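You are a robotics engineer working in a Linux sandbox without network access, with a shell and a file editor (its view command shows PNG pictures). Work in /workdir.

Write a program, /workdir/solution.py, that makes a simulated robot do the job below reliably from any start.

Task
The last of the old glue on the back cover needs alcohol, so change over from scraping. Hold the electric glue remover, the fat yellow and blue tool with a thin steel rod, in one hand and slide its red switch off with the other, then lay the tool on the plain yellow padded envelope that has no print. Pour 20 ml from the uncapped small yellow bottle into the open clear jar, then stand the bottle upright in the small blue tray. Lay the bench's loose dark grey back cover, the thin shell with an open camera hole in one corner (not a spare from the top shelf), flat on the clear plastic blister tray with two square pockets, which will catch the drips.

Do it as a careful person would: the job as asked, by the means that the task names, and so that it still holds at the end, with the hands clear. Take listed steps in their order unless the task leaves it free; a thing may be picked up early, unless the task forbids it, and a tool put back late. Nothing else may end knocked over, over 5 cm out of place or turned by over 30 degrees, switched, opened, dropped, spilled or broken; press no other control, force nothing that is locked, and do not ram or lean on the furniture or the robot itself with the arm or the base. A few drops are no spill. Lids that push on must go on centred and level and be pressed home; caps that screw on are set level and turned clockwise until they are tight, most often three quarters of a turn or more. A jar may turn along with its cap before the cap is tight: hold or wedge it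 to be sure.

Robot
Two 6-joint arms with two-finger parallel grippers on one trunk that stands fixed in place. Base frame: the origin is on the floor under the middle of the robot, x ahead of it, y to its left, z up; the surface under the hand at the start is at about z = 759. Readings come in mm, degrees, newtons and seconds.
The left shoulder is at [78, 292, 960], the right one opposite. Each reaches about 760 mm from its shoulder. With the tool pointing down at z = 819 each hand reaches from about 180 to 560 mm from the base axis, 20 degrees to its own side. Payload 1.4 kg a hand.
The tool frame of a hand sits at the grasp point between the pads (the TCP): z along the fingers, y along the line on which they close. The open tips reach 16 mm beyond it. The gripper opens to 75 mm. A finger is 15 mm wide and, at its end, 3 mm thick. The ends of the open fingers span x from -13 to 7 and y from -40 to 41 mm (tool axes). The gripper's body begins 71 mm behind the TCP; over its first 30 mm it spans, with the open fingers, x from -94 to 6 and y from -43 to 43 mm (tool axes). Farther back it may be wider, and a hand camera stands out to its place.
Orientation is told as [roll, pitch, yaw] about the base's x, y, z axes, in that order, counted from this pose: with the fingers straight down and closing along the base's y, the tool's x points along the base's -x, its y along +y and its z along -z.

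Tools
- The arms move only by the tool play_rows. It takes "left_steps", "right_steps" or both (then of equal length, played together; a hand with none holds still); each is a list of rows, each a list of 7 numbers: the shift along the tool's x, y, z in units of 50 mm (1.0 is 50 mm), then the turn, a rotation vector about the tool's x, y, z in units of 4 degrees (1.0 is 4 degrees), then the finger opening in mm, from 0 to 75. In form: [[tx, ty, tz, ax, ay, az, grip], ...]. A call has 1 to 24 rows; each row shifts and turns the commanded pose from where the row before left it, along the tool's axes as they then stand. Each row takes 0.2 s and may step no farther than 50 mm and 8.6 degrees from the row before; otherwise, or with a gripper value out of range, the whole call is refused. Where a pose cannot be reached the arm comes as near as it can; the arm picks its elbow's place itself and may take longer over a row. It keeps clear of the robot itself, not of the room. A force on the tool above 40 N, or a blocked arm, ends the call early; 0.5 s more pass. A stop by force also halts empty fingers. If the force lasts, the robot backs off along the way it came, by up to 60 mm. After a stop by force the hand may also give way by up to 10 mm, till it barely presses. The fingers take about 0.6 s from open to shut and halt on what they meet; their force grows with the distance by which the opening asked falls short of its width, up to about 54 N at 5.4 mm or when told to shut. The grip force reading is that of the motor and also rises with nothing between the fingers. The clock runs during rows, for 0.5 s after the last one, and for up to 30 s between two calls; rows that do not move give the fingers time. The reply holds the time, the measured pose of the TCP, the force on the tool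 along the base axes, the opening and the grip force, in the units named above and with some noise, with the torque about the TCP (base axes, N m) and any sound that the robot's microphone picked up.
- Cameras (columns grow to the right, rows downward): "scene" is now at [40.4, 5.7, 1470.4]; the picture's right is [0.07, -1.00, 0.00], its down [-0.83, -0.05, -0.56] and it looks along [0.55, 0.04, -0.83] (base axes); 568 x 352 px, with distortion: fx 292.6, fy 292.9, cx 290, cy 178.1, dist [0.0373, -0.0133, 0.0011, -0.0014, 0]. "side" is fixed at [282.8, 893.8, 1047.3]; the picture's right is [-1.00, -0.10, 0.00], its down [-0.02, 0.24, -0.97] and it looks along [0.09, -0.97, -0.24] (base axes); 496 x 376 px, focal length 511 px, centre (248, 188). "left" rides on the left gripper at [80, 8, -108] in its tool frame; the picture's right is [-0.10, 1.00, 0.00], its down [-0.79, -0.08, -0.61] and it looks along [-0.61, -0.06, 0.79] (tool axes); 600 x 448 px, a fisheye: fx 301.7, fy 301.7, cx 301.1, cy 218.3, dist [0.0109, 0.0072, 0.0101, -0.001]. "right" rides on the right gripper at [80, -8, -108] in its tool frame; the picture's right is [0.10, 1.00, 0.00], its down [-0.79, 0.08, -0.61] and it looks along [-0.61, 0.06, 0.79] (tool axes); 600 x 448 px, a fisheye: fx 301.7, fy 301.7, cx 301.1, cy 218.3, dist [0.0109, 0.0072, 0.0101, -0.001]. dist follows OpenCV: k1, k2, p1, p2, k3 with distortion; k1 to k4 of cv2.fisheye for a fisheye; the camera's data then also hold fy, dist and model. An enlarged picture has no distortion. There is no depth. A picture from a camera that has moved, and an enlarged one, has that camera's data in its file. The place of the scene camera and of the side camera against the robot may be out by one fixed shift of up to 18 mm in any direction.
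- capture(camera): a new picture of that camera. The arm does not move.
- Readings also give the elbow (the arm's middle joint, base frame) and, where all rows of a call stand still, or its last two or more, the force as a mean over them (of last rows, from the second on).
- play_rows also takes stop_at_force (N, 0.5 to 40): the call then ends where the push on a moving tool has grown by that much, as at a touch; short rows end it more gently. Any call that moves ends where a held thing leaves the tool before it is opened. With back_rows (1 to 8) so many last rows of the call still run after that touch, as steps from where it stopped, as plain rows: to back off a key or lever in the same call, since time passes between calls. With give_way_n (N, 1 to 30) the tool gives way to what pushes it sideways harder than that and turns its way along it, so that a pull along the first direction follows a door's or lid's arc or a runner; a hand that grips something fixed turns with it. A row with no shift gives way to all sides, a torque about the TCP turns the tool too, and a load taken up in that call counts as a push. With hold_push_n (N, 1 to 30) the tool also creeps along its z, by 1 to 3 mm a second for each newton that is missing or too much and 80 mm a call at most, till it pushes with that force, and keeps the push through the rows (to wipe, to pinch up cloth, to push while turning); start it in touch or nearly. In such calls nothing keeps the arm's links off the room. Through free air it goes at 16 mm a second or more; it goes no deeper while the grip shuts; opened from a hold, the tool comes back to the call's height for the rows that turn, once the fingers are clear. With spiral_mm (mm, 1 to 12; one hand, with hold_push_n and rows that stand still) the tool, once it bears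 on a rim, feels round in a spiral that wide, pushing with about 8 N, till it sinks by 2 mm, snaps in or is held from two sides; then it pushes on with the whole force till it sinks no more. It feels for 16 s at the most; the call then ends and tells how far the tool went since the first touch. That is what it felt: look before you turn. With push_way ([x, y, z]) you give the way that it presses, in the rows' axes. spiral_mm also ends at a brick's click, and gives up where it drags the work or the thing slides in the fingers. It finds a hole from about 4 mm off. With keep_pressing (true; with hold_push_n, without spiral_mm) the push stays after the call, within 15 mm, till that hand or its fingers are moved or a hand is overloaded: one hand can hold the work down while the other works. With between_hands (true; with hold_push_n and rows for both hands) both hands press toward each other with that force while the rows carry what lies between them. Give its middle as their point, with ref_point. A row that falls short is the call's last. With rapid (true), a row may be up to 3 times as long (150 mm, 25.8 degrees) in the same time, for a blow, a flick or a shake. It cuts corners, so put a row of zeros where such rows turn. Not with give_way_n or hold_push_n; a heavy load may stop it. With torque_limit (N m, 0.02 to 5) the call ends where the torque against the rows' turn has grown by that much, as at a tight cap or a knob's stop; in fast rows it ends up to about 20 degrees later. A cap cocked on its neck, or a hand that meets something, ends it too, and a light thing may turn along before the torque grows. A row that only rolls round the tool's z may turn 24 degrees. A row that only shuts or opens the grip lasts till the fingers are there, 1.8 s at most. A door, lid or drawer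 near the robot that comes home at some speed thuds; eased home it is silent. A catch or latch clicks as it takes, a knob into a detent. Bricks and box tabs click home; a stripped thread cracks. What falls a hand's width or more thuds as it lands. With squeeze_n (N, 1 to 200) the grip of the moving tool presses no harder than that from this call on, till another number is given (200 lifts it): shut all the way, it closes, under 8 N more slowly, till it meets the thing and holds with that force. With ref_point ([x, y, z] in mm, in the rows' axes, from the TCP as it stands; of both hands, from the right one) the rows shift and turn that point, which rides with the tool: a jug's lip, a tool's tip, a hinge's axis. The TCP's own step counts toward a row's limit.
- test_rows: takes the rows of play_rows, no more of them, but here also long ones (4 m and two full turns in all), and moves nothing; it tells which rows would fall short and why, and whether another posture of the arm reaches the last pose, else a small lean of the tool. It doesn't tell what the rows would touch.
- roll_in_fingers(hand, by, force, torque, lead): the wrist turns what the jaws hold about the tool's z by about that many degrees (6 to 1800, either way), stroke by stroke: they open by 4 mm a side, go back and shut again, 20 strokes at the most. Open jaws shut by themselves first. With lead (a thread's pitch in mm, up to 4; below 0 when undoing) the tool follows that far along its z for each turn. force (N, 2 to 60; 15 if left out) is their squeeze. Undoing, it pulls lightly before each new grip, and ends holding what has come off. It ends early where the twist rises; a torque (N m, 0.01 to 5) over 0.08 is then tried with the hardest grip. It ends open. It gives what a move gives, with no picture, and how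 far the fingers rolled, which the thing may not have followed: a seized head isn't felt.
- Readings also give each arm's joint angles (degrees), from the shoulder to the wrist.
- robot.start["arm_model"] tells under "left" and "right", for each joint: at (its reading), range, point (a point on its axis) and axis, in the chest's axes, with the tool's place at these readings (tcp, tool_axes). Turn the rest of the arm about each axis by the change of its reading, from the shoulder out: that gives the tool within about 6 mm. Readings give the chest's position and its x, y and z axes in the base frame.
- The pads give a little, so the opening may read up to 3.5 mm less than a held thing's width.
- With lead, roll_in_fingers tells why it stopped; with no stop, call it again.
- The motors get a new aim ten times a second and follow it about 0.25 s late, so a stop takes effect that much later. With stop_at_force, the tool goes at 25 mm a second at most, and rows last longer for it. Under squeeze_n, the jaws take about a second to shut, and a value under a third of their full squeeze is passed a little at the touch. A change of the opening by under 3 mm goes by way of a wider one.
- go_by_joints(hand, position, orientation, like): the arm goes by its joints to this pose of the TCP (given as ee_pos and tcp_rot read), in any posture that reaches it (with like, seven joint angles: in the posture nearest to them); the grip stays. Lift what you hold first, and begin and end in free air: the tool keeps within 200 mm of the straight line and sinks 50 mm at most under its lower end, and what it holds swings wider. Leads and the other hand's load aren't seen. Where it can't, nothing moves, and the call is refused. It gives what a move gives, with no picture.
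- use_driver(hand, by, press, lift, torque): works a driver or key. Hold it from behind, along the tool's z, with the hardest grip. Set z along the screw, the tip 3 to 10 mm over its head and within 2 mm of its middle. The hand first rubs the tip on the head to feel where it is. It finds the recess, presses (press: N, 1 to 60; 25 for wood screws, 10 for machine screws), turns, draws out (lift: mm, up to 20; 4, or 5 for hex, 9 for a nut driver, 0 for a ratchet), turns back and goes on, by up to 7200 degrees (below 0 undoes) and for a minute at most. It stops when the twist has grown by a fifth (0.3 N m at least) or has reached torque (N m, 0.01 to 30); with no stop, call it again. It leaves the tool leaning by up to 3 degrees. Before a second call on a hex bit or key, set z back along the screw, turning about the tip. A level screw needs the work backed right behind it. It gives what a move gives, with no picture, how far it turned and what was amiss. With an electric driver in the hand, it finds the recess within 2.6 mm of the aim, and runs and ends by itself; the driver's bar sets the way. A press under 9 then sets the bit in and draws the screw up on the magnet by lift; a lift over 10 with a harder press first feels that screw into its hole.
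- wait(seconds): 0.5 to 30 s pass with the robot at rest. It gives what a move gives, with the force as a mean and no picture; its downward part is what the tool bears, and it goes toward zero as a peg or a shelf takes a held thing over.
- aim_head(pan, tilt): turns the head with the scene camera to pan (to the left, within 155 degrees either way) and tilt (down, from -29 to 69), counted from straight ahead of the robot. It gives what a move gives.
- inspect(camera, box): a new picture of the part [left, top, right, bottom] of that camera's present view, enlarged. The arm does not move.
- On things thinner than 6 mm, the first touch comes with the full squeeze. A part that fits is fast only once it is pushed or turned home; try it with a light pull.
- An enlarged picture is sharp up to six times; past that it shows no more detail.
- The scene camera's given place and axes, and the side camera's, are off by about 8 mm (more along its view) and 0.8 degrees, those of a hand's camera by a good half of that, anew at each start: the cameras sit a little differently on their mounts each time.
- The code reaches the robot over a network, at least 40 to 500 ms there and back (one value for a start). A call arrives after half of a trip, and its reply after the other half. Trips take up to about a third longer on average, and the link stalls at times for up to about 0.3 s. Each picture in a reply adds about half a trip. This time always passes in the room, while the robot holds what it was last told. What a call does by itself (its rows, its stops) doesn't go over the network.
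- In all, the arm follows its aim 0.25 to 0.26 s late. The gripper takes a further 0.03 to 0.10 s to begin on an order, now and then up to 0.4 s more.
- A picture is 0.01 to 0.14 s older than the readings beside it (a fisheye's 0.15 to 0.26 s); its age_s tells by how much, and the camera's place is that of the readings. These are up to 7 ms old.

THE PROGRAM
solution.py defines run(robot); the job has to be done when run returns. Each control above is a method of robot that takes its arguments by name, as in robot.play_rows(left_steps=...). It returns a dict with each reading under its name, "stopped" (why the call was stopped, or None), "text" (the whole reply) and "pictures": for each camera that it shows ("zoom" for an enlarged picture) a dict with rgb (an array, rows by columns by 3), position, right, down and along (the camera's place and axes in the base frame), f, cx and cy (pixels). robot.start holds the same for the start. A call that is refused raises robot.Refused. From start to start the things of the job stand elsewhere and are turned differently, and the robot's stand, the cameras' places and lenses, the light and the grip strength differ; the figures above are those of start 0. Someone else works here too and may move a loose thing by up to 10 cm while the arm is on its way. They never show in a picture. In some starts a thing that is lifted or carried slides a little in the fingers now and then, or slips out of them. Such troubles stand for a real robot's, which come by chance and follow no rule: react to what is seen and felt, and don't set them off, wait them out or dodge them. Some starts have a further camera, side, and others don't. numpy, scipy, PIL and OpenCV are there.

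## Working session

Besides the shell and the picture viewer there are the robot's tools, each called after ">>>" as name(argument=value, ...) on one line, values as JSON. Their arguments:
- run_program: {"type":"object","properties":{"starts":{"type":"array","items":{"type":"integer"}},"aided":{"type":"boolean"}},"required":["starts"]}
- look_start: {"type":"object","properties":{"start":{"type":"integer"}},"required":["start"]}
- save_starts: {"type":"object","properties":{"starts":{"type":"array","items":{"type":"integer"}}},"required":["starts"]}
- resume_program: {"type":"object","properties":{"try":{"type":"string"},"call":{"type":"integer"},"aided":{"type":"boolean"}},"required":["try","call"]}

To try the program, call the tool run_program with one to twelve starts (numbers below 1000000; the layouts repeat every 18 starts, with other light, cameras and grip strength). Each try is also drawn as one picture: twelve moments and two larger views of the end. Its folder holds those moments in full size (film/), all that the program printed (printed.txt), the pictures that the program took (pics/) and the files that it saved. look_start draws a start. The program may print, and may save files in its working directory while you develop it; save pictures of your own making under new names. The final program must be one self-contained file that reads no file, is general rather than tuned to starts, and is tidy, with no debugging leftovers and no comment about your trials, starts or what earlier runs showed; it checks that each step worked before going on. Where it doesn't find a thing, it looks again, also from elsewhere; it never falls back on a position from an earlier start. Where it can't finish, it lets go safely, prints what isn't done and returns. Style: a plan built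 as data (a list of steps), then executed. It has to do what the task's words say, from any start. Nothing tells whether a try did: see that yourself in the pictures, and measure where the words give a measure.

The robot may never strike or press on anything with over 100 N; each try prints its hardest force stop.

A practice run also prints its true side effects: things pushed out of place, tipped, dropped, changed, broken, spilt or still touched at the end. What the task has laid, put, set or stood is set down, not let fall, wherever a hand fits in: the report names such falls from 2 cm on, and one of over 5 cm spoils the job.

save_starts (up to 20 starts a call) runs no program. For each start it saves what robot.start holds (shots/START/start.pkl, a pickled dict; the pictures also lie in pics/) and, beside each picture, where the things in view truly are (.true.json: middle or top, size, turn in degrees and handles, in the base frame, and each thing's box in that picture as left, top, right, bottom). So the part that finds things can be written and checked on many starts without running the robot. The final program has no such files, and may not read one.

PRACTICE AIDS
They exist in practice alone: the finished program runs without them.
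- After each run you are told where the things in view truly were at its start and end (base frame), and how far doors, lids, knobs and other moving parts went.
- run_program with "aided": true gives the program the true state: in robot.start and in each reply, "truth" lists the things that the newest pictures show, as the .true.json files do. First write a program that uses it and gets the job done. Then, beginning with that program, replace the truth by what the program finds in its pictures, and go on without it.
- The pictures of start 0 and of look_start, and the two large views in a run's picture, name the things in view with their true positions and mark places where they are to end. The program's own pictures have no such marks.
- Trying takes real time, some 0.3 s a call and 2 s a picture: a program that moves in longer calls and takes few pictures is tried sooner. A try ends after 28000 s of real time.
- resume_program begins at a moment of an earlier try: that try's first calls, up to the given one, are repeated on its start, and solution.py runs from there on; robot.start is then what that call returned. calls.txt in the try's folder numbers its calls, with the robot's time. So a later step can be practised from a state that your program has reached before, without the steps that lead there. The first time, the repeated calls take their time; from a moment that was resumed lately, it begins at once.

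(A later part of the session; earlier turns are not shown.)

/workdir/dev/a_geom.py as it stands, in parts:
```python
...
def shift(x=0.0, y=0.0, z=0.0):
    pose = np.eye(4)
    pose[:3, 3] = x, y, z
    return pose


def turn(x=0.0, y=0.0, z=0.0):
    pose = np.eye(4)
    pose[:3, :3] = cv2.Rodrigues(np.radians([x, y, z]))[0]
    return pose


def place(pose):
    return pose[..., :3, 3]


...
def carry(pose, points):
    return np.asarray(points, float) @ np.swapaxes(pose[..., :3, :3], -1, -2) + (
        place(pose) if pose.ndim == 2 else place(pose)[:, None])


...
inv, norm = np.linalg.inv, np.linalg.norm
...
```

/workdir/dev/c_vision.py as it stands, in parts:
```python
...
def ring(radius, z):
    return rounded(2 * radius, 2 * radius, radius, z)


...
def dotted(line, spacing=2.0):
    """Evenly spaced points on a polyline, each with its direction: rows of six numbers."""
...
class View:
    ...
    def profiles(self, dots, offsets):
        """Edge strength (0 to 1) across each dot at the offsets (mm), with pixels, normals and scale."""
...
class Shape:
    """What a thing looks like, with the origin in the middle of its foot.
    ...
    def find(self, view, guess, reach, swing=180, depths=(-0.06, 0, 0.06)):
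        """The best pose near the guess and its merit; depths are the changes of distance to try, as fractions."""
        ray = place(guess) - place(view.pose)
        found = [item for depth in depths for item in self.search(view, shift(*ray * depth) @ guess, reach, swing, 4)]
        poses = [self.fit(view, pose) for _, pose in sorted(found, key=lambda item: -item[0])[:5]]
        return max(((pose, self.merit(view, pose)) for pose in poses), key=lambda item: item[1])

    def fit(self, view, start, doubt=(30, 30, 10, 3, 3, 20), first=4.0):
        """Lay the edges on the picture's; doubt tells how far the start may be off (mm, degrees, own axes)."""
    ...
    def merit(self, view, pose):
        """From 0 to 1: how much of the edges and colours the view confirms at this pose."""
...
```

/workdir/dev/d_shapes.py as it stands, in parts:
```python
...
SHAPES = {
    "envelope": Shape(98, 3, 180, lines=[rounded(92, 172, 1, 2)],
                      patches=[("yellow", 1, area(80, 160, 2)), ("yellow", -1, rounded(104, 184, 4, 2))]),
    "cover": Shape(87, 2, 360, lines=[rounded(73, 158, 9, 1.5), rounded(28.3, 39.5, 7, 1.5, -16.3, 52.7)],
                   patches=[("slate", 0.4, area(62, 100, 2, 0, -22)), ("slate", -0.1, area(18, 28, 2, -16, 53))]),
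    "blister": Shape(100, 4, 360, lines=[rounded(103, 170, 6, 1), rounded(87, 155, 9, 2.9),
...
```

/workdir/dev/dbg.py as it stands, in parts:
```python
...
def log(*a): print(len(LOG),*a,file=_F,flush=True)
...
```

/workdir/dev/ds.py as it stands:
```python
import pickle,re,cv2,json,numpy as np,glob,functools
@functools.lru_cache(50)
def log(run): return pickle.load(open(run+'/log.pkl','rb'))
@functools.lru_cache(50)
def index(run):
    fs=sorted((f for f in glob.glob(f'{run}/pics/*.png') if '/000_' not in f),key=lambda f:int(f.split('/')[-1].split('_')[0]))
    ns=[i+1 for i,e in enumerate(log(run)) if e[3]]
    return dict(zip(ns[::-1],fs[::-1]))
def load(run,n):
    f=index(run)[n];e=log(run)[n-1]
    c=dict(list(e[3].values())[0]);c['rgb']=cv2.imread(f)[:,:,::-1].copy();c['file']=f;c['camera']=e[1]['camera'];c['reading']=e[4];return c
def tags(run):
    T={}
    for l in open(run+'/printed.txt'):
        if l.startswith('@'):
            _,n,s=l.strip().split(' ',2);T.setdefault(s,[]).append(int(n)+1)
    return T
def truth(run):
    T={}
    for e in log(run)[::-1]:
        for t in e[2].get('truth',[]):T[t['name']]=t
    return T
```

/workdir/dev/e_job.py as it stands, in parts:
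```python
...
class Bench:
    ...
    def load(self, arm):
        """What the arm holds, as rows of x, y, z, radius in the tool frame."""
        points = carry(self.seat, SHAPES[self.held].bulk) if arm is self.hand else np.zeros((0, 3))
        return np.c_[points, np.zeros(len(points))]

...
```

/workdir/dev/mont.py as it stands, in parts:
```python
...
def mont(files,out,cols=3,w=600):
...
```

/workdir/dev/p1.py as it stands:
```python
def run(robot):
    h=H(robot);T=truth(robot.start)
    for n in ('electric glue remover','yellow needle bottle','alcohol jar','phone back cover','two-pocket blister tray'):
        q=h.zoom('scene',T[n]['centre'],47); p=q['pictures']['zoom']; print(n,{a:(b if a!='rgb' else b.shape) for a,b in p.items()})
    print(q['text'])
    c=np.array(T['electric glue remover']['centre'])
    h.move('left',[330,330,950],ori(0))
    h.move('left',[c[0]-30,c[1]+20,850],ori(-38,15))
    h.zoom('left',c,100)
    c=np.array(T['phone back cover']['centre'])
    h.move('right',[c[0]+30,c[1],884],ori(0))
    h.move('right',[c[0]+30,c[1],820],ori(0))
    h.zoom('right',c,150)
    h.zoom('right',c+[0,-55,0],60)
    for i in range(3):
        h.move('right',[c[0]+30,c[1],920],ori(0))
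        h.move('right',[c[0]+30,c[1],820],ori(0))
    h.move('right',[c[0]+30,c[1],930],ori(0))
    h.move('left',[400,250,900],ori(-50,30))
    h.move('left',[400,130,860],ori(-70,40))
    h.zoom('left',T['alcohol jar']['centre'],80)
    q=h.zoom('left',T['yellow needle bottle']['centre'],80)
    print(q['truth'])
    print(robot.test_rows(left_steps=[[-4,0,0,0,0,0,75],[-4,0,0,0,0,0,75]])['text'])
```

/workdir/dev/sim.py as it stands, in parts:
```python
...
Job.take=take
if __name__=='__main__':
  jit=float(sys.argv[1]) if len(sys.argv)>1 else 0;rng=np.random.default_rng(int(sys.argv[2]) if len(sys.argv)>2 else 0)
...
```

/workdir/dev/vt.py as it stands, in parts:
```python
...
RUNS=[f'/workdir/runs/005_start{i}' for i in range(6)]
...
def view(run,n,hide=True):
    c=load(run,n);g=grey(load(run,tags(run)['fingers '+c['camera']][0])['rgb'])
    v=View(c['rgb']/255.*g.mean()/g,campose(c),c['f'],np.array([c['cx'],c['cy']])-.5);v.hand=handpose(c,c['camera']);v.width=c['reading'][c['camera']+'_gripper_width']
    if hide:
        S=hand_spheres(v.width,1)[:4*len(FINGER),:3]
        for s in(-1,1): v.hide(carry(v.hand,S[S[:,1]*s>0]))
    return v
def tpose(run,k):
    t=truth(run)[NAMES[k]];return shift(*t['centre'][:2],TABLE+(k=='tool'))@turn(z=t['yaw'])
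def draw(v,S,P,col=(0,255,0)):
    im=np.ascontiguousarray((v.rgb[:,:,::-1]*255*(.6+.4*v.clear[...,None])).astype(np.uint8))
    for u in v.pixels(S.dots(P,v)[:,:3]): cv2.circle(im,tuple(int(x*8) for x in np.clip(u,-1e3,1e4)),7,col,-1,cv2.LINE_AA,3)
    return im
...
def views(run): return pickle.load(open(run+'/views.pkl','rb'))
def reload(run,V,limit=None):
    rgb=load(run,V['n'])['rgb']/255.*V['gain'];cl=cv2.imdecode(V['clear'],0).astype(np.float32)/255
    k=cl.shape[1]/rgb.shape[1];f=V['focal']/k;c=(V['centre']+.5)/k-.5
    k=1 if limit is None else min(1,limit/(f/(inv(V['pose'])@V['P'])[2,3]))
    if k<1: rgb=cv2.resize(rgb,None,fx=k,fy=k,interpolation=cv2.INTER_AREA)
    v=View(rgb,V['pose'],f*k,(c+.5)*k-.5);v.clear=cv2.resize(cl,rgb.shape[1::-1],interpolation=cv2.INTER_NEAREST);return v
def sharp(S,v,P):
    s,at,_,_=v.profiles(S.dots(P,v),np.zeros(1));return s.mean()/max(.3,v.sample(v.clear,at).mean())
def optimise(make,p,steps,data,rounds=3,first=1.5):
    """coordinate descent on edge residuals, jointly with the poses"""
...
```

View /tmp/a.png

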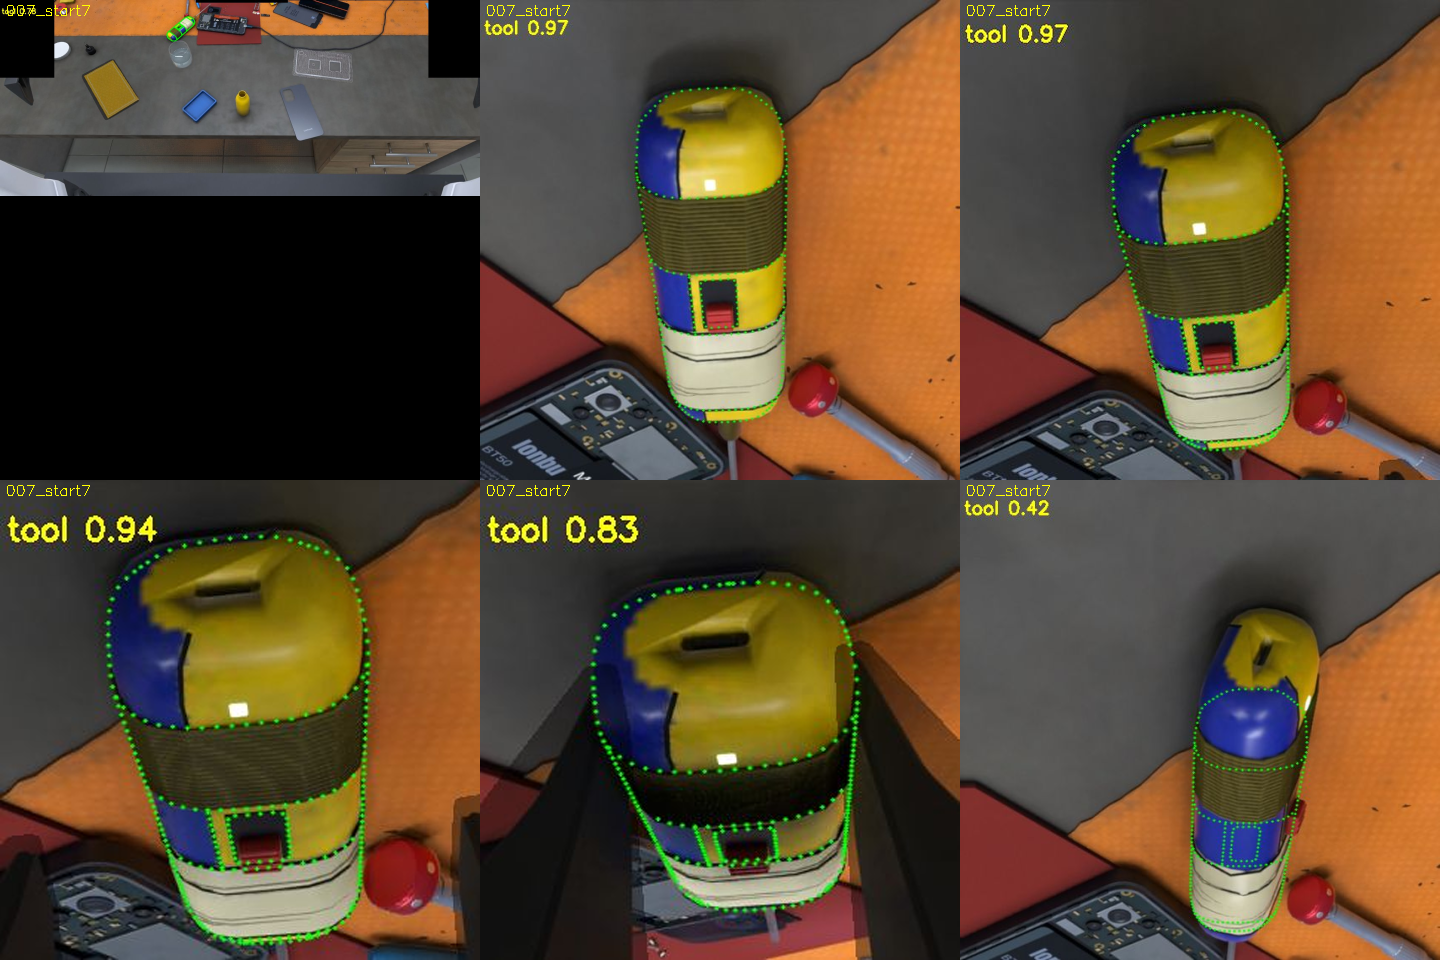

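```bash
cd /workdir/dev; python - <<'EOF'
from vt import *
L=log('../runs/007_start7')
for n in (27,29): print(n,L[n-1][1]['left_steps'][0],repr(L[n-1][2]['stopped']),[l for l in L[n-1][2]['text'].split('\n') if 'right_' not in l][:14])
run='../runs/007_start2'
G={V['n']:V for V in views(run) if V['name']=='gauge'}
ims=[]
for n in (116,124,128,180,200,236):
    V=G[n];v=reload(run,V);im=draw(v,SHAPES['jar'],V['P']);cv2.putText(im,str(n),(5,20),0,.7,(0,255,255),2);ims.append(im);print(n,im.shape,V['focal'],place(V['pose']))
mont(ims,'/tmp/a.png',3,440)
EOF
```

```text
27 [-0.052795493376224786, 0.0027066286566173304, -0.08488409768900279, 1.7685609638028394e-16, 6.12314257746575e-16, -1.8931461558244463e-15, 0.0] None ['t: 58.7', 'left_ee_pos: [603.4, 246.1, 789.2]', 'left_tcp_rot: [0.6, -30.4, -40.2]', 'left_contact_force: [-2.9, 0.2, -2.2]', 'left_moment: [0.03, -0.03, 0.05]', 'left_gripper_width: 34.7', 'left_finger_force: 54.9', 'left_joint angles: [2.9, 55.9, 0.0, 67.8, 30.9, 72.6, -33.2]', 'left_elbow: [297.6, 287.5, 1107.0]', "left joints allow a turn about the tool's z of: [80.0, -150.0]", 'chest position: [0.1, 0.0, 959.9]', 'chest axes: [[1.0, 0.0, 0.0], [0.0, 1.0, 0.0], [0.0, 0.0, 1.0]]', 'head pan, tilt: [0.0, 58.1]']
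29 [-0.13198873344056433, 0.006766571641537656, -0.2122102442225093, 1.7685609638028394e-16, 6.12314257746575e-16, -1.8931461558244463e-15, 0.0] None ['t: 60.6', 'left_ee_pos: [606.8, 245.0, 842.2]', 'left_tcp_rot: [1.2, -31.0, -40.5]', 'left_contact_force: [0.2, -0.4, -2.2]', 'left_moment: [0.01, -0.05, -0.02]', 'left_gripper_width: 4.6', 'left_finger_force: 0.1', 'left_joint angles: [3.0, 52.2, 0.0, 62.6, 39.1, 72.7, -33.2]', 'left_elbow: [288.2, 288.1, 1121.9]', "left joints allow a turn about the tool's z of: [80.0, -150.0]", 'chest position: [0.1, 0.0, 959.9]', 'chest axes: [[1.0, 0.0, 0.0], [0.0, 1.0, 0.0], [0.0, 0.0, 1.0]]', 'head pan, tilt: [0.0, 58.1]']
116 (600, 600, 3) 1348.9911997552397 [ 484.13 -228.61  950.3 ]
124 (600, 600, 3) 1348.9911997552404 [ 483.4  -228.67  949.4 ]
128 (600, 600, 3) 1348.9911997552404 [ 483.37 -228.63  949.1 ]
180 (600, 600, 3) 1348.9911997552406 [ 482.52 -228.46  946.99]
200 (600, 600, 3) 1348.99119975524 [ 482.5  -228.42  946.39]
236 (600, 600, 3) 1348.99119975524 [ 482.27 -228.29  945.68]
```

View /tmp/a.png

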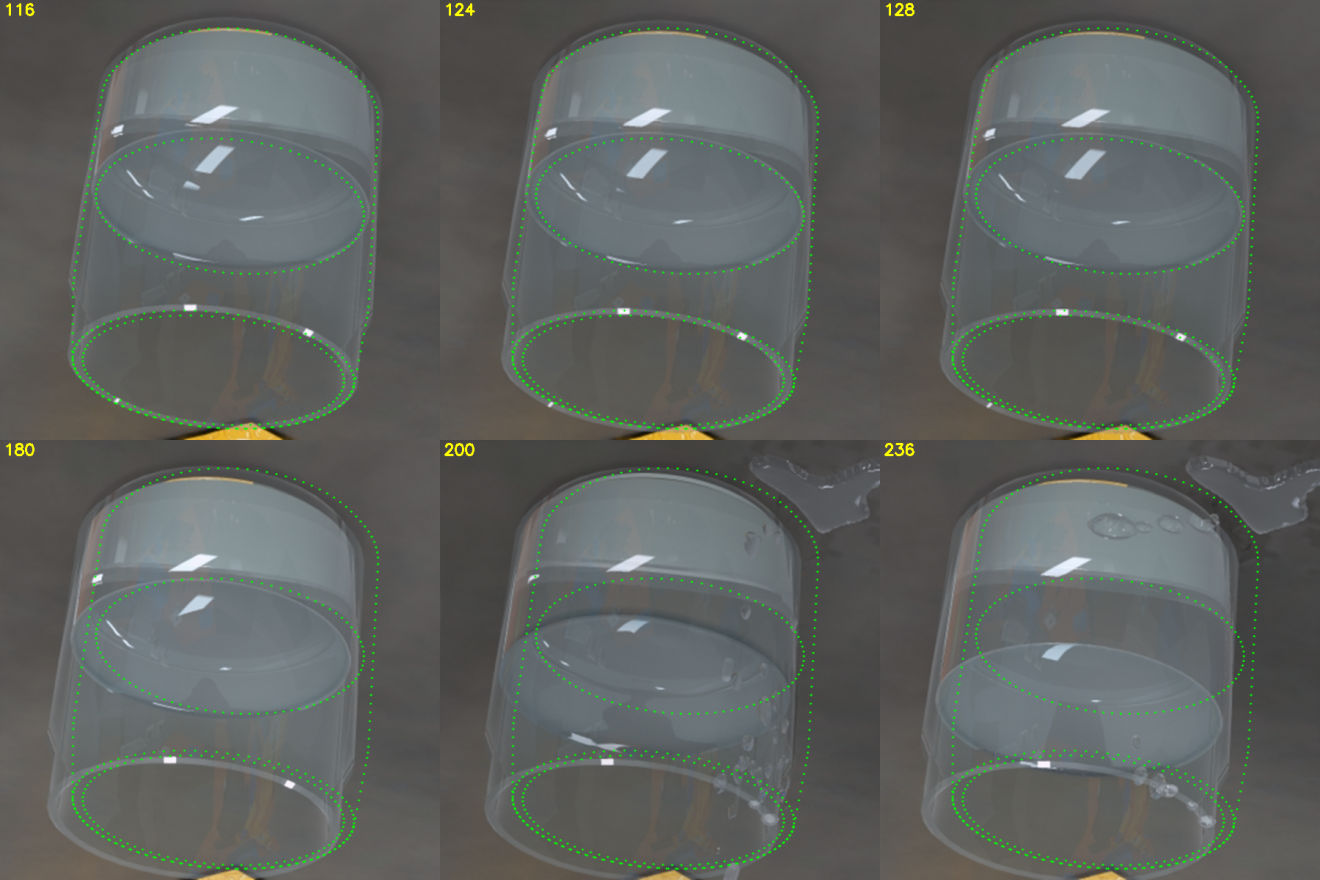

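```bash
cd /workdir/runs; for s in 3 7; do awk '/>> pour/,/>> lay/' 007_start$s/log.txt | grep -E "gauge|!!|#|>> (pour|meter)|watch|see jar" | cut -c1-100 | sed -E "s/\('d'.*//" | awk '{printf "%s\n",$0}' | tail -42; done | cut -c1-80 | pr -2 -t -w 170
```

```text
107 >> pour [20] cpu 77 wall 303						     294 >> pour [20] cpu 881 wall 2059
110 see jar spot 0.98 [344.3 131.2 756.8] tilt [3.2 5.3] yaw 8.7		     296 see jar spot 0.95 [511.3 203.8 743.1] tilt [-0.1 -1.1] yaw 3.0
115 see jar watch 0.83 [357.1 169.  766.1] tilt [ 0.6 -2. ] yaw 23.0		     300 see jar watch 0.91 [525.6 222.	 777.3] tilt [-2.4 -1.7] yaw 0.0
116 >> meter ['', '', 20] cpu 81 wall 334					     301 >> meter ['', '', 20] cpu 884 wall 2078
117 gauge 59.81 0.32(0.74) 24.35(0.51) tilt 25.6 t 192.1			     302 gauge 1.19 0.14(0.57) 26.84(0.45) tilt 24.7 t 1156.5
118 gauge 59.71 0.39(0.75) 24.37(0.52) tilt 25.6 t 192.1			     303 see jar spot 0.98 [515.8 197.	751.2] tilt [0.7 2.9] yaw 4.8
119 gauge -0.04 0.40(0.74) 24.39(0.50) tilt 25.6 t 192.1			     308 gauge 1.25 0.28(0.61) 27.01(0.48) tilt 35.2 t 1162.3
120 see jar spot 0.93 [355.4 156.7 756.2] tilt [ 2.  -2.6] yaw 10.8		     309 see jar spot 0.97 [519.9 207.	763.2] tilt [ 0.2 -1.4] yaw 1.8
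124 gauge -0.16 0.88(0.73) 24.83(0.52) tilt 35.5 t 198.2			     312 gauge 1.19 0.37(0.60) 27.07(0.47) tilt 44.7 t 1165.1
125 see jar spot 0.90 [359.6 152.8 754.7] tilt [ 0.6 -0.9] yaw 8.9		     313 see jar spot 0.95 [521.5 204.	764. ] tilt [-0.5  0. ] yaw 1.4
128 gauge -0.07 1.12(0.72) 25.10(0.52) tilt 41.6 t 201.4			     317 gauge 1.07 0.50(0.59) 27.15(0.47) tilt 54.7 t 1169.0
129 see jar spot 0.91 [360.6 152.9 753.9] tilt [ 0.1 -0.6] yaw 9.9		     318 see jar spot 0.90 [521.2 204.6 766.1] tilt [-0.5 -0.2] yaw -0.5
133 gauge 0.31 1.31(0.69) 25.44(0.50) tilt 54.9 t 205.9				     321 gauge 1.08 0.57(0.60) 27.22(0.47) tilt 60.5 t 1171.6
134 see jar spot 0.97 [360.9 155.  752.1] tilt [ 0.3 -0.9] yaw 10.7		     322 see jar spot 0.89 [520.9 204.3 767.4] tilt [-0.3 -0.1] yaw -4.2
137 gauge 0.89 1.35(0.66) 25.72(0.51) tilt 61.6 t 208.8				     325 gauge 1.03 0.65(0.60) 27.28(0.47) tilt 66.5 t 1174.2
139 gauge 1.11 1.34(0.65) 25.79(0.50) tilt 63.0 t 210.9				     326 see jar spot 0.90 [521.  205.1 767.8] tilt [-0.5 -0.3] yaw -0.3
141 gauge 1.46 1.32(0.63) 25.92(0.50) tilt 64.6 t 212.2				     329 gauge 1.16 0.72(0.62) 27.41(0.49) tilt 70.8 t 1176.7
143 gauge 1.69 1.33(0.63) 26.01(0.50) tilt 66.2 t 213.6				     330 see jar spot 0.92 [520.  205.	768.5] tilt [-0.1 -0.1] yaw 1.1
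145 gauge 1.92 1.33(0.62) 26.11(0.48) tilt 67.3 t 214.9				     334 gauge 1.07 0.84(0.61) 27.49(0.48) tilt 72.6 t 1180.1
147 gauge 2.16 1.34(0.63) 26.21(0.49) tilt 69.0 t 216.2				     335 see jar spot 0.92 [519.3 203.2 768.6] tilt [-0. -0.] yaw -1.4
149 gauge 2.46 1.35(0.62) 26.35(0.47) tilt 70.5 t 217.5				     339 gauge 1.04 0.94(0.61) 27.58(0.47) tilt 75.5 t 1183.7
151 gauge 2.65 1.36(0.62) 26.43(0.47) tilt 72.2 t 218.8				     340 see jar spot 0.90 [519.8 205.6 769. ] tilt [-0.2 -0.1] yaw -3.0
153 gauge 2.80 1.37(0.60) 26.51(0.44) tilt 73.6 t 220.1				     343 gauge 1.03 1.00(0.60) 27.64(0.46) tilt 77.7 t 1186.1
155 gauge 2.97 1.38(0.61) 26.58(0.46) tilt 75.1 t 221.3				     344 see jar spot 0.93 [519.7 205.6 769. ] tilt [-0.2 -0.1] yaw 1.0
157 gauge 3.17 1.39(0.62) 26.67(0.46) tilt 76.2 t 222.6				     349 gauge 1.36 1.34(0.66) 28.11(0.53) tilt 80.0 t 1190.1
159 gauge 3.29 1.41(0.60) 26.74(0.44) tilt 77.9 t 223.8				     350 see jar spot 0.90 [518.6 203.7 768.7] tilt [-0.1  0. ] yaw -1.5
161 gauge 3.39 1.43(0.58) 26.80(0.42) tilt 79.6 t 225.1				     355 gauge 6.24 1.34(0.65) 30.07(0.53) tilt 82.9 t 1194.8
163 gauge 3.53 1.44(0.59) 26.86(0.43) tilt 81.1 t 226.3				     357 gauge 7.71 1.34(0.66) 30.66(0.55) tilt 84.0 t 1196.5
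165 gauge 3.73 1.45(0.57) 26.96(0.42) tilt 82.4 t 227.5				     359 gauge 9.49 1.34(0.64) 31.38(0.52) tilt 85.6 t 1197.6
167 gauge 5.44 1.18(0.63) 27.37(0.51) tilt 83.9 t 228.8				     361 gauge 12.06 1.35(0.64) 32.41(0.54) tilt 85.6 t 1199.1
169 gauge 7.97 1.20(0.62) 28.41(0.50) tilt 83.9 t 230.3				     363 gauge 12.10 1.35(0.65) 32.44(0.56) tilt 85.6 t 1200.5
171 gauge 7.69 1.49(0.54) 28.58(0.43) tilt 83.9 t 231.9				     365 gauge 12.89 1.36(0.65) 32.76(0.55) tilt 86.8 t 1201.6
173 gauge 8.28 1.29(0.61) 28.62(0.48) tilt 85.4 t 233.1				     367 gauge 15.23 1.37(0.64) 33.71(0.54) tilt 86.8 t 1203.0
175 gauge 12.32 1.34(0.60) 30.29(0.52) tilt 86.7 t 234.4			     369 gauge 17.00 1.38(0.64) 34.44(0.56) tilt 86.7 t 1204.5
177 gauge 15.09 1.35(0.60) 31.42(0.50) tilt 86.7 t 235.9			     371 gauge 17.14 1.40(0.63) 34.51(0.56) tilt 86.7 t 1205.9
179 gauge 15.48 1.45(0.48) 31.68(0.42) tilt 86.7 t 237.5			     373 gauge 16.59 1.39(0.62) 34.28(0.48) tilt 87.3 t 1207.1
181 gauge 15.58 1.38(0.46) 31.65(0.41) tilt 87.4 t 238.8			     375 gauge 17.06 1.41(0.61) 34.49(0.46) tilt 88.0 t 1208.2
183 gauge 16.98 1.35(0.58) 32.18(0.51) tilt 88.0 t 240.1			     377 gauge 18.43 1.43(0.61) 35.05(0.47) tilt 88.1 t 1209.7
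185 gauge 19.19 1.36(0.56) 33.07(0.48) tilt 88.0 t 241.6			     379 gauge 18.49 1.44(0.62) 35.09(0.48) tilt 88.1 t 1211.1
188 gauge 19.66 1.33(0.42) 33.23(0.39) tilt 72.7 t 245.4			     381 gauge 19.59 1.46(0.61) 35.55(0.55) tilt 88.8 t 1212.3
294 !! pour Trouble('the level in the jar cannot be read')			     384 gauge 20.30 1.48(0.61) 35.86(0.48) tilt 72.8 t 1216.1
```

```bash
cd /workdir/dev; python - <<'EOF'
from vt import *
ims=[]
for run in ('../runs/007_start3','../runs/007_start7'):
  G=[V for V in views(run) if V['name']=='gauge']
  for V in (G[0],G[-8],G[-4],G[-1]):
    v=reload(run,V);im=draw(v,SHAPES['jar'],V['P'])[::-1,::-1].copy();cv2.putText(im,str(V['n']),(5,20),0,.7,(0,255,255),2);ims.append(im)
mont(ims,'/tmp/a.png',4,380)
EOF
```

```text
(no output)
```

View /tmp/a.png

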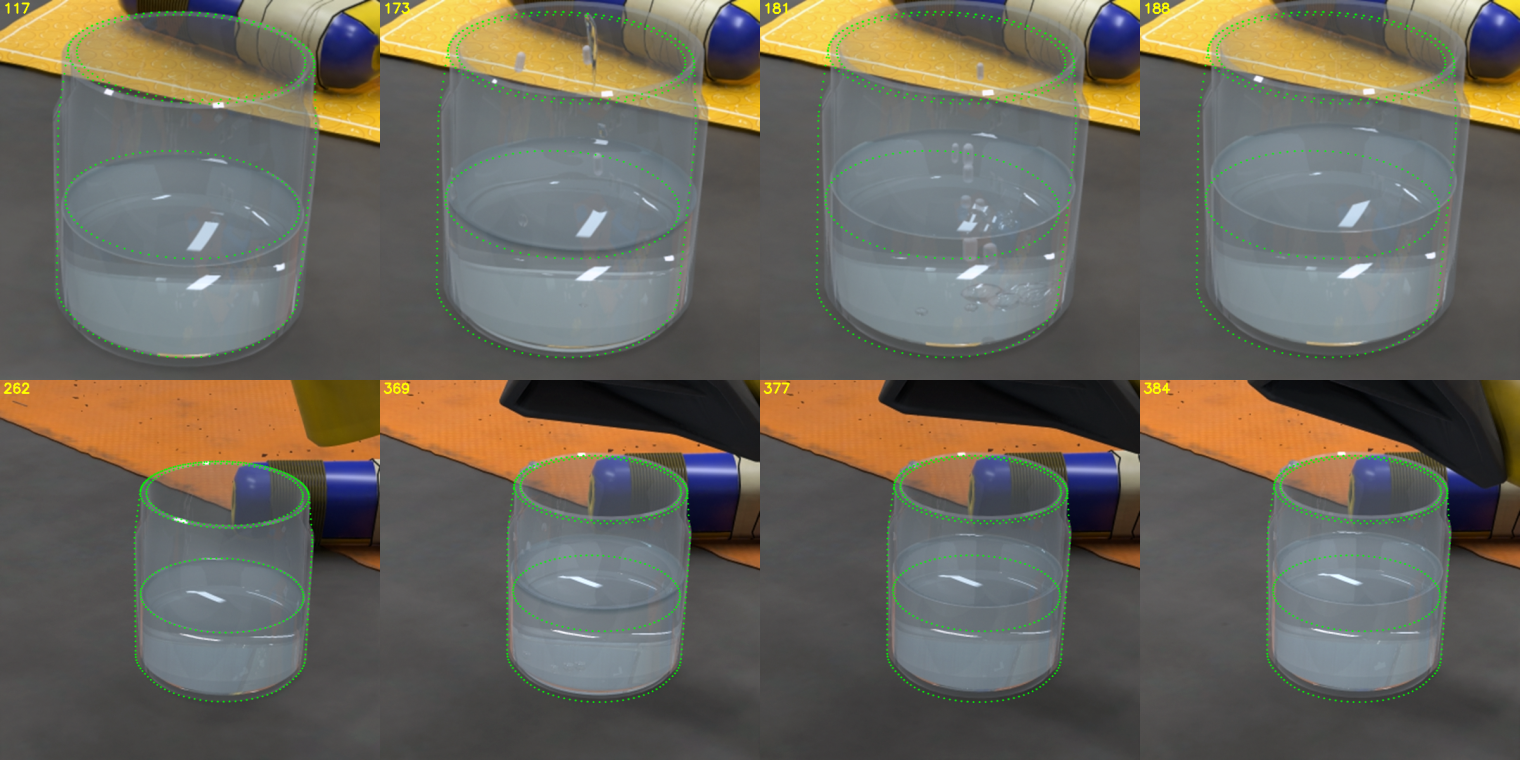

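```bash
cd /workdir/dev; python - <<'EOF'
from vt import *
ims=[]
for run in ('../runs/007_start3','../runs/007_start2'):
  V=[V for V in views(run) if V['name']=='gauge'][0]
  im=load(run,V['n'])['rgb'][::-1,::-1,::-1].astype(float);print(im.shape,{k:v for k,v in load(run,V['n']).items() if k in('position','along','f')})
  ims.append(np.clip((im-55)*2.3,0,255).astype(np.uint8))
mont(ims,'/tmp/a.png',2,760)
EOF
```

```text
(600, 600, 3) {'position': array([ 419.5, -132.5,  940.1]), 'along': array([-0.19,  0.86, -0.48]), 'f': 2238.2}
(600, 600, 3) {'position': array([ 490.3, -233.3,  952.1]), 'along': array([-0.22,  0.85, -0.48]), 'f': 2238.2}
```

View /tmp/a.png

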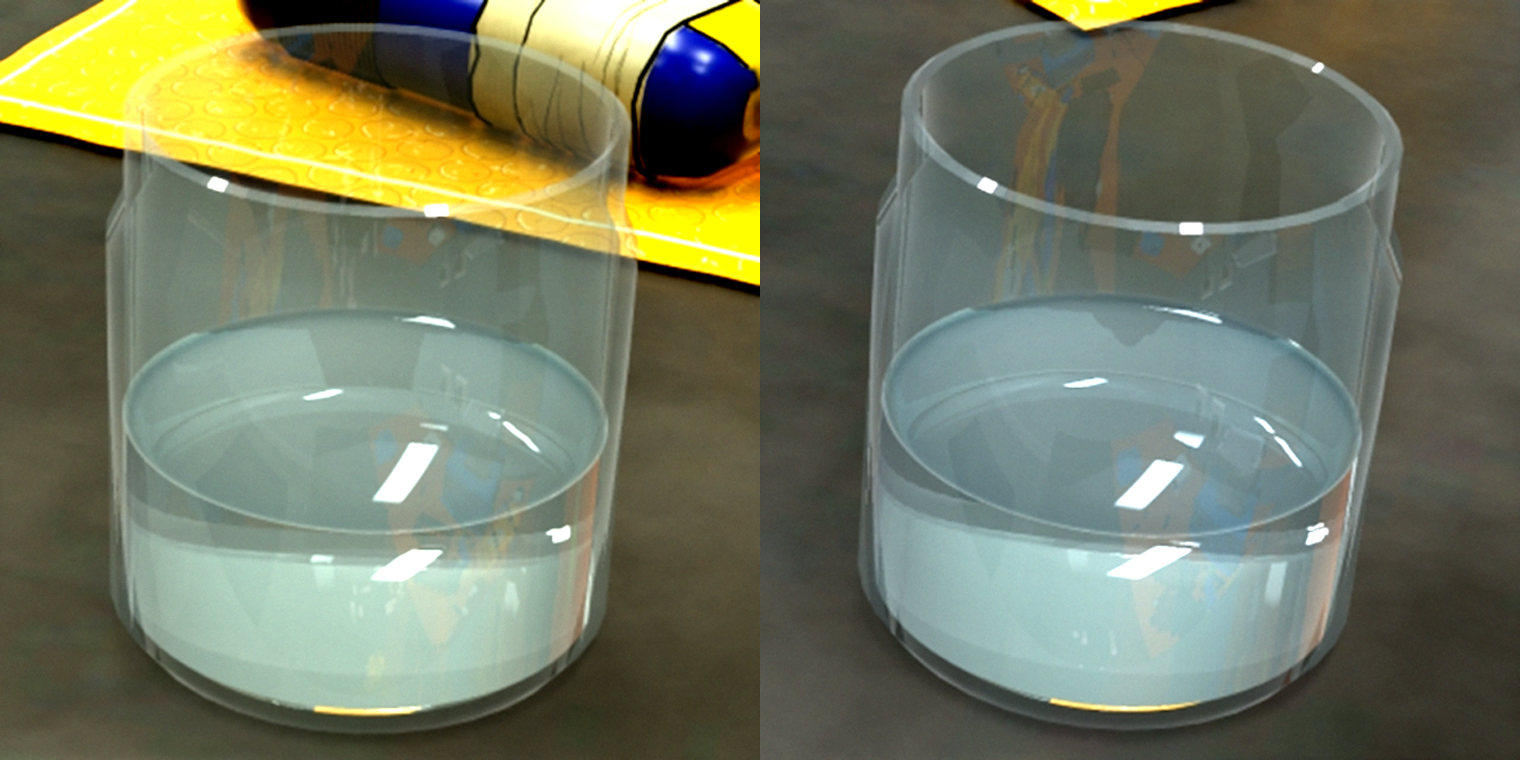

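```bash
cd /workdir/dev; cat > t14.py <<'EOF'
from vt import *
def front(r,z,lim=.25):
    R=ring(r,z)[:48];R=np.roll(R,24,0);return R[R[:,0]>lim*r]
def make(p,level=True):
    return Shape(30,64,0,lines=[ring(p['ro'],64),ring(p['ri'],64),front(p['rf'],p['zf'])]+[ring(p['rl'],p['zl'])]*level,
      solids=[np.vstack([ring(p['r0'],0),ring(30,p['z1']),ring(30,p['z2']),ring(p['ro'],p['z3']),ring(p['ro'],64)])])
def face(P,v):
    e=place(inv(P)@v.pose);return P@turn(z=np.degrees(np.arctan2(e[1],e[0])))
p=dict(ro=28,ri=26,rf=27,zf=3,rl=28.2,zl=26.6,r0=28,z1=2.7,z2=48,z3=60)
if __name__=='__main__':
  data=[]
  for s in (2,3,7):
    run=f'../runs/007_start{s}';G=[V for V in views(run) if V['name']=='gauge']
    for V in (G[0],G[4]): data.append((reload(run,V),V['P']))
  for r in RUNS:
    v=view(r,tags(r)['jarside'][0]);data.append((v,SHAPES['jar'].find(v,tpose(r,'jar'),50,depths=(-.16,-.08,0,.08,.16))[0]))
  S=make(p);out=[]
  for v,P in data:
    P=face(P,v);ray=place(P)-place(v.pose)
    c=[S.fit(v,shift(*ray*d)@P@shift(0,y,z),(30,30,20,3,3,.1),first=1.5) for d in(-.04,0,.04) for y in(-1,1) for z in (-2,0,2)]
    sc=[sharp(S,v,Q) for Q in c];Q=c[np.argmax(sc)];print(np.round(sorted(set(np.round(sc,2)))[::-1][:4],2),place(inv(P)@Q),'%.2f'%S.merit(v,Q));out.append((v,Q))
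  p,Ps=optimise(make,p,dict(ro=.1,ri=.1,rf=.4,zf=.3,rl=.1,zl=.15,r0=.4,z1=.4,z2=1,z3=1),out,rounds=4,first=.8)
  mont([draw(v,make(p),P)[::-1,::-1] for (v,_),P in list(zip(out,Ps))[0:8:2]],'/tmp/a.png',4,400)
EOF
python t14.py
```

```text
[0.51 0.5  0.38 0.37] [ 8.1  -0.14  3.24] 0.93
[0.5  0.37 0.36] [8.3  1.35 4.32] 0.92
[0.53 0.43 0.38 0.37] [8.16 0.51 2.92] 0.92
[0.54 0.43 0.41 0.39] [7.93 1.02 3.6 ] 0.92
[0.58 0.46] [0.21 0.32 0.12] 0.92
[0.58 0.27 0.25] [-0.75  0.26  1.11] 0.92
[0.57 0.45 0.44 0.32] [ 0.23 -0.    0.04] 0.95
[0.53 0.52 0.42 0.35] [0.28 0.01 0.06] 0.95
[0.42 0.33 0.32 0.31] [ 0.44 -0.12  0.15] 0.83
[0.52 0.42 0.34 0.32] [0.37 0.03 0.09] 0.92
[0.42 0.32 0.3  0.29] [0.51 0.03 0.14] 0.80
[0.42 0.41 0.34 0.33] [-0.06 -0.01 -0.27] 0.85
0.532 ro=27.90 ri=25.70 rf=28.20 zf=3.00 rl=28.30 zl=26.60 r0=27.60 z1=3.50 z2=44.00 z3=56.00
0.534 ro=27.90 ri=25.85 rf=28.00 zf=3.00 rl=28.20 zl=26.53 r0=27.60 z1=3.50 z2=46.00 z3=54.00
0.535 ro=27.93 ri=25.82 rf=28.00 zf=3.00 rl=28.17 zl=26.53 r0=27.60 z1=3.63 z2=46.00 z3=52.67
0.533 ro=27.91 ri=25.72 rf=27.90 zf=2.85 rl=28.17 zl=26.49 r0=27.60 z1=3.53 z2=45.50 z3=51.67
```

```bash
cd /workdir/dev; cat > t15.py <<'EOF'
from t14 import *
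from scipy.ndimage import maximum_filter1d as mf
p=dict(ro=27.9,ri=25.8,rf=28.05,zf=3,rl=28.17,zl=26.5,r0=27.6,z1=3.5,z2=46,z3=53)
S=make(p,False)
def lock(v,P):
    P=face(P,v);ray=place(P)-place(v.pose)
    return max((S.fit(v,shift(*ray*d)@P@shift(0,y,z),(30,30,20,3,3,.1),first=1.5) for d in(-.04,0,.04) for y in(-1,1) for z in (-2,0,2)),key=lambda Q:sharp(S,v,Q))
def prof(v,P):
    hs=np.arange(15,55,.1);d=dotted(ring(28.17,0),2);d=d[abs(d[:,0])>8]
    R=np.vstack([d+[0,0,z,0,0,0] for z in hs]);s=v.profiles(np.c_[carry(P,R[:,:3]),R[:,3:]@P[:3,:3].T],np.zeros(1))[0].reshape(len(hs),-1)
    return hs,s[:,d[:,0]>0].mean(1),s[:,d[:,0]<0].mean(1)
def pk(hs,s,n=2):
    i=np.where(s==mf(s,21))[0];i=i[np.argsort(-s[i])][:n];return ' '.join('%.1f(%.2f)'%(hs[k],s[k]) for k in i)
for s in map(int,sys.argv[1:]):
    run=f'../runs/007_start{s}';G=[V for V in views(run) if V['name']=='gauge'];P=None;n0=0
    for k,V in enumerate(G):
        v=reload(run,V);t=time.time()
        if P is None or V['n']-n0>9:P=lock(v,V['P'])
        else:P=S.fit(v,P,(1,1,1,.2,.2,.1),first=1.0)
        n0=V['n'];hs,a,b=prof(v,P)
        if k%6==0 or (s==2 and 178<V['n']<212) or (s==3 and V['n']>162) or (s==7 and V['n']>345 and k%2):print(s,V['n'],'%.2f'%sharp(S,v,P),'near',pk(hs,a),'far',pk(hs,b),'both',pk(hs,(a+b)/2),'%.2f'%(time.time()-t))
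EOF
python t15.py 2 3 7
```

```text
2 116 0.56 near 26.6(0.52) 21.1(0.15) far 26.2(0.37) 15.0(0.24) both 26.6(0.43) 15.0(0.12) 1.33
2 130 0.56 near 26.6(0.52) 21.0(0.15) far 26.0(0.36) 15.0(0.24) both 26.5(0.43) 15.0(0.13) 0.10
2 142 0.56 near 26.6(0.52) 23.8(0.19) far 25.9(0.35) 15.0(0.23) both 26.5(0.42) 15.1(0.12) 0.08
2 154 0.57 near 26.6(0.53) 24.0(0.21) far 26.1(0.36) 15.0(0.24) both 26.5(0.43) 15.0(0.13) 0.09
2 166 0.55 near 26.6(0.52) 21.9(0.14) far 26.0(0.36) 15.0(0.23) both 26.6(0.42) 15.0(0.13) 0.07
2 178 0.55 near 26.6(0.52) 20.9(0.16) far 26.1(0.36) 15.0(0.25) both 26.5(0.43) 15.0(0.13) 0.08
2 180 0.55 near 26.6(0.53) 21.0(0.16) far 26.0(0.38) 15.0(0.25) both 26.5(0.44) 15.1(0.13) 0.09
2 182 0.55 near 26.6(0.53) 21.5(0.16) far 26.0(0.37) 15.0(0.24) both 26.5(0.43) 15.1(0.13) 0.10
2 184 0.55 near 26.6(0.53) 21.0(0.14) far 26.0(0.37) 15.0(0.23) both 26.5(0.43) 15.0(0.12) 0.10
2 186 0.55 near 26.6(0.54) 21.0(0.15) far 26.0(0.38) 15.0(0.24) both 26.5(0.44) 15.1(0.15) 0.10
2 188 0.54 near 27.2(0.46) 22.7(0.25) far 28.0(0.36) 15.8(0.33) both 27.4(0.36) 16.0(0.18) 0.11
2 190 0.51 near 28.0(0.44) 22.7(0.25) far 29.0(0.31) 15.6(0.29) both 28.3(0.31) 15.7(0.17) 0.11
2 192 0.52 near 29.4(0.48) 22.7(0.26) far 17.1(0.29) 30.3(0.28) both 29.5(0.32) 17.2(0.19) 0.08
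2 194 0.53 near 30.9(0.48) 22.7(0.26) far 31.7(0.34) 17.3(0.29) both 31.0(0.36) 17.3(0.19) 0.07
2 196 0.53 near 31.5(0.49) 21.4(0.27) far 32.4(0.34) 30.3(0.28) both 31.6(0.37) 17.7(0.18) 0.07
2 198 0.53 near 33.1(0.51) 22.7(0.25) far 33.9(0.33) 18.7(0.26) both 33.1(0.38) 18.8(0.17) 0.07
2 200 0.50 near 34.3(0.44) 24.7(0.24) far 35.4(0.31) 19.7(0.24) both 34.6(0.32) 21.2(0.18) 0.08
2 202 0.51 near 35.2(0.49) 22.8(0.24) far 36.2(0.32) 19.8(0.29) both 35.3(0.34) 20.0(0.19) 0.07
2 204 0.52 near 35.6(0.52) 24.5(0.25) far 36.5(0.36) 20.5(0.30) both 35.7(0.38) 20.8(0.25) 0.08
2 206 0.52 near 36.6(0.45) 23.4(0.23) far 37.1(0.35) 21.0(0.24) both 36.8(0.39) 21.2(0.22) 0.07
2 208 0.51 near 37.2(0.51) 24.7(0.23) far 38.3(0.37) 21.7(0.32) both 37.3(0.38) 21.5(0.26) 0.07
2 210 0.52 near 37.8(0.51) 24.7(0.24) far 38.5(0.39) 21.9(0.29) both 38.0(0.40) 22.0(0.23) 0.07
2 214 0.53 near 38.6(0.53) 22.8(0.23) far 39.6(0.40) 37.3(0.30) both 38.7(0.39) 22.3(0.24) 0.07
2 226 0.53 near 39.4(0.62) 25.1(0.21) far 39.1(0.40) 22.1(0.22) both 39.4(0.51) 21.9(0.17) 0.07
2 246 0.56 near 39.8(0.60) 23.1(0.22) far 39.2(0.43) 22.5(0.22) both 39.9(0.48) 22.9(0.19) 1.14
3 117 0.57 near 26.0(0.55) 21.9(0.20) far 44.0(0.41) 26.7(0.37) both 26.0(0.44) 43.9(0.23) 1.06
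3 137 0.57 near 26.0(0.56) 21.7(0.19) far 43.7(0.42) 26.7(0.36) both 26.0(0.45) 43.5(0.23) 0.07
3 149 0.57 near 26.0(0.56) 21.4(0.18) far 43.5(0.41) 26.7(0.38) both 26.0(0.45) 43.3(0.23) 0.07
3 161 0.57 near 26.1(0.55) 21.5(0.18) far 43.4(0.40) 26.7(0.38) both 26.1(0.43) 43.4(0.23) 0.08
3 163 0.58 near 26.1(0.57) 21.8(0.19) far 43.5(0.41) 26.8(0.38) both 26.2(0.45) 43.5(0.24) 0.08
3 165 0.58 near 26.2(0.57) 21.6(0.19) far 43.4(0.42) 26.8(0.38) both 26.2(0.45) 43.4(0.24) 0.07
3 167 0.57 near 26.9(0.52) 20.6(0.28) far 43.4(0.43) 40.4(0.36) both 26.7(0.35) 43.4(0.24) 0.08
3 169 0.57 near 27.9(0.52) 20.7(0.27) far 43.3(0.42) 29.1(0.38) both 27.7(0.34) 43.3(0.24) 0.09
3 171 0.58 near 27.9(0.59) 20.9(0.21) far 43.2(0.41) 28.1(0.35) both 27.9(0.47) 43.4(0.23) 0.09
3 173 0.58 near 28.1(0.52) 20.7(0.28) far 43.2(0.43) 40.2(0.35) both 28.3(0.33) 43.2(0.24) 0.11
3 175 0.57 near 29.7(0.47) 20.7(0.29) far 43.1(0.42) 40.2(0.35) both 29.8(0.33) 43.0(0.23) 0.12
3 177 0.58 near 30.6(0.52) 20.7(0.29) far 43.1(0.42) 40.1(0.35) both 30.8(0.36) 43.1(0.23) 0.08
3 179 0.59 near 30.7(0.59) 21.9(0.19) far 43.0(0.40) 39.9(0.36) both 30.7(0.47) 43.1(0.23) 0.07
3 181 0.59 near 30.6(0.57) 22.2(0.20) far 43.0(0.42) 39.9(0.35) both 30.6(0.46) 43.0(0.24) 0.07
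3 183 0.57 near 31.2(0.51) 20.7(0.30) far 43.0(0.41) 39.8(0.35) both 31.6(0.38) 43.0(0.22) 0.08
3 185 0.56 near 32.0(0.50) 20.7(0.29) far 43.1(0.40) 32.7(0.36) both 32.3(0.39) 20.4(0.22) 0.09
3 188 0.58 near 32.0(0.60) 22.1(0.20) far 43.0(0.42) 31.9(0.36) both 32.0(0.48) 42.9(0.23) 0.09
7 262 0.62 near 26.7(0.44) 23.1(0.27) far 26.5(0.44) 40.3(0.24) both 26.6(0.44) 40.4(0.21) 1.03
7 282 0.64 near 26.6(0.47) 23.0(0.28) far 26.2(0.45) 40.0(0.22) both 26.6(0.46) 40.4(0.21) 0.07
7 312 0.65 near 27.2(0.50) 22.6(0.31) far 26.9(0.45) 15.0(0.23) both 27.0(0.47) 24.1(0.26) 0.11
7 339 0.65 near 27.2(0.50) 22.8(0.32) far 26.9(0.46) 15.0(0.20) both 27.0(0.48) 40.7(0.18) 0.08
7 355 0.64 near 29.1(0.52) 22.5(0.30) far 29.7(0.36) 15.0(0.26) both 29.5(0.42) 40.6(0.18) 0.07
7 359 0.63 near 30.5(0.52) 22.8(0.30) far 31.1(0.37) 16.3(0.28) both 30.8(0.42) 18.7(0.21) 0.08
7 361 0.64 near 31.4(0.54) 21.2(0.31) far 32.0(0.36) 16.0(0.28) both 31.7(0.43) 19.2(0.23) 0.07
7 363 0.65 near 31.5(0.55) 21.2(0.30) far 32.0(0.40) 16.1(0.28) both 31.7(0.45) 18.6(0.24) 0.07
7 367 0.64 near 32.6(0.54) 22.8(0.31) far 33.3(0.39) 17.0(0.27) both 32.9(0.43) 19.5(0.25) 0.08
7 371 0.64 near 33.4(0.54) 22.5(0.30) far 33.8(0.39) 17.2(0.27) both 33.7(0.44) 18.7(0.24) 0.10
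7 373 0.65 near 33.0(0.50) 22.7(0.31) far 33.3(0.48) 18.1(0.24) both 33.2(0.48) 18.1(0.17) 0.10
7 375 0.64 near 33.2(0.49) 22.8(0.30) far 33.3(0.47) 17.5(0.25) both 33.3(0.48) 18.2(0.17) 0.10
7 379 0.65 near 33.7(0.49) 22.9(0.32) far 33.9(0.50) 18.4(0.24) both 33.9(0.50) 18.8(0.19) 0.10
7 384 0.65 near 34.5(0.50) 22.7(0.33) far 34.6(0.51) 18.1(0.26) both 34.6(0.50) 18.6(0.18) 0.10
```

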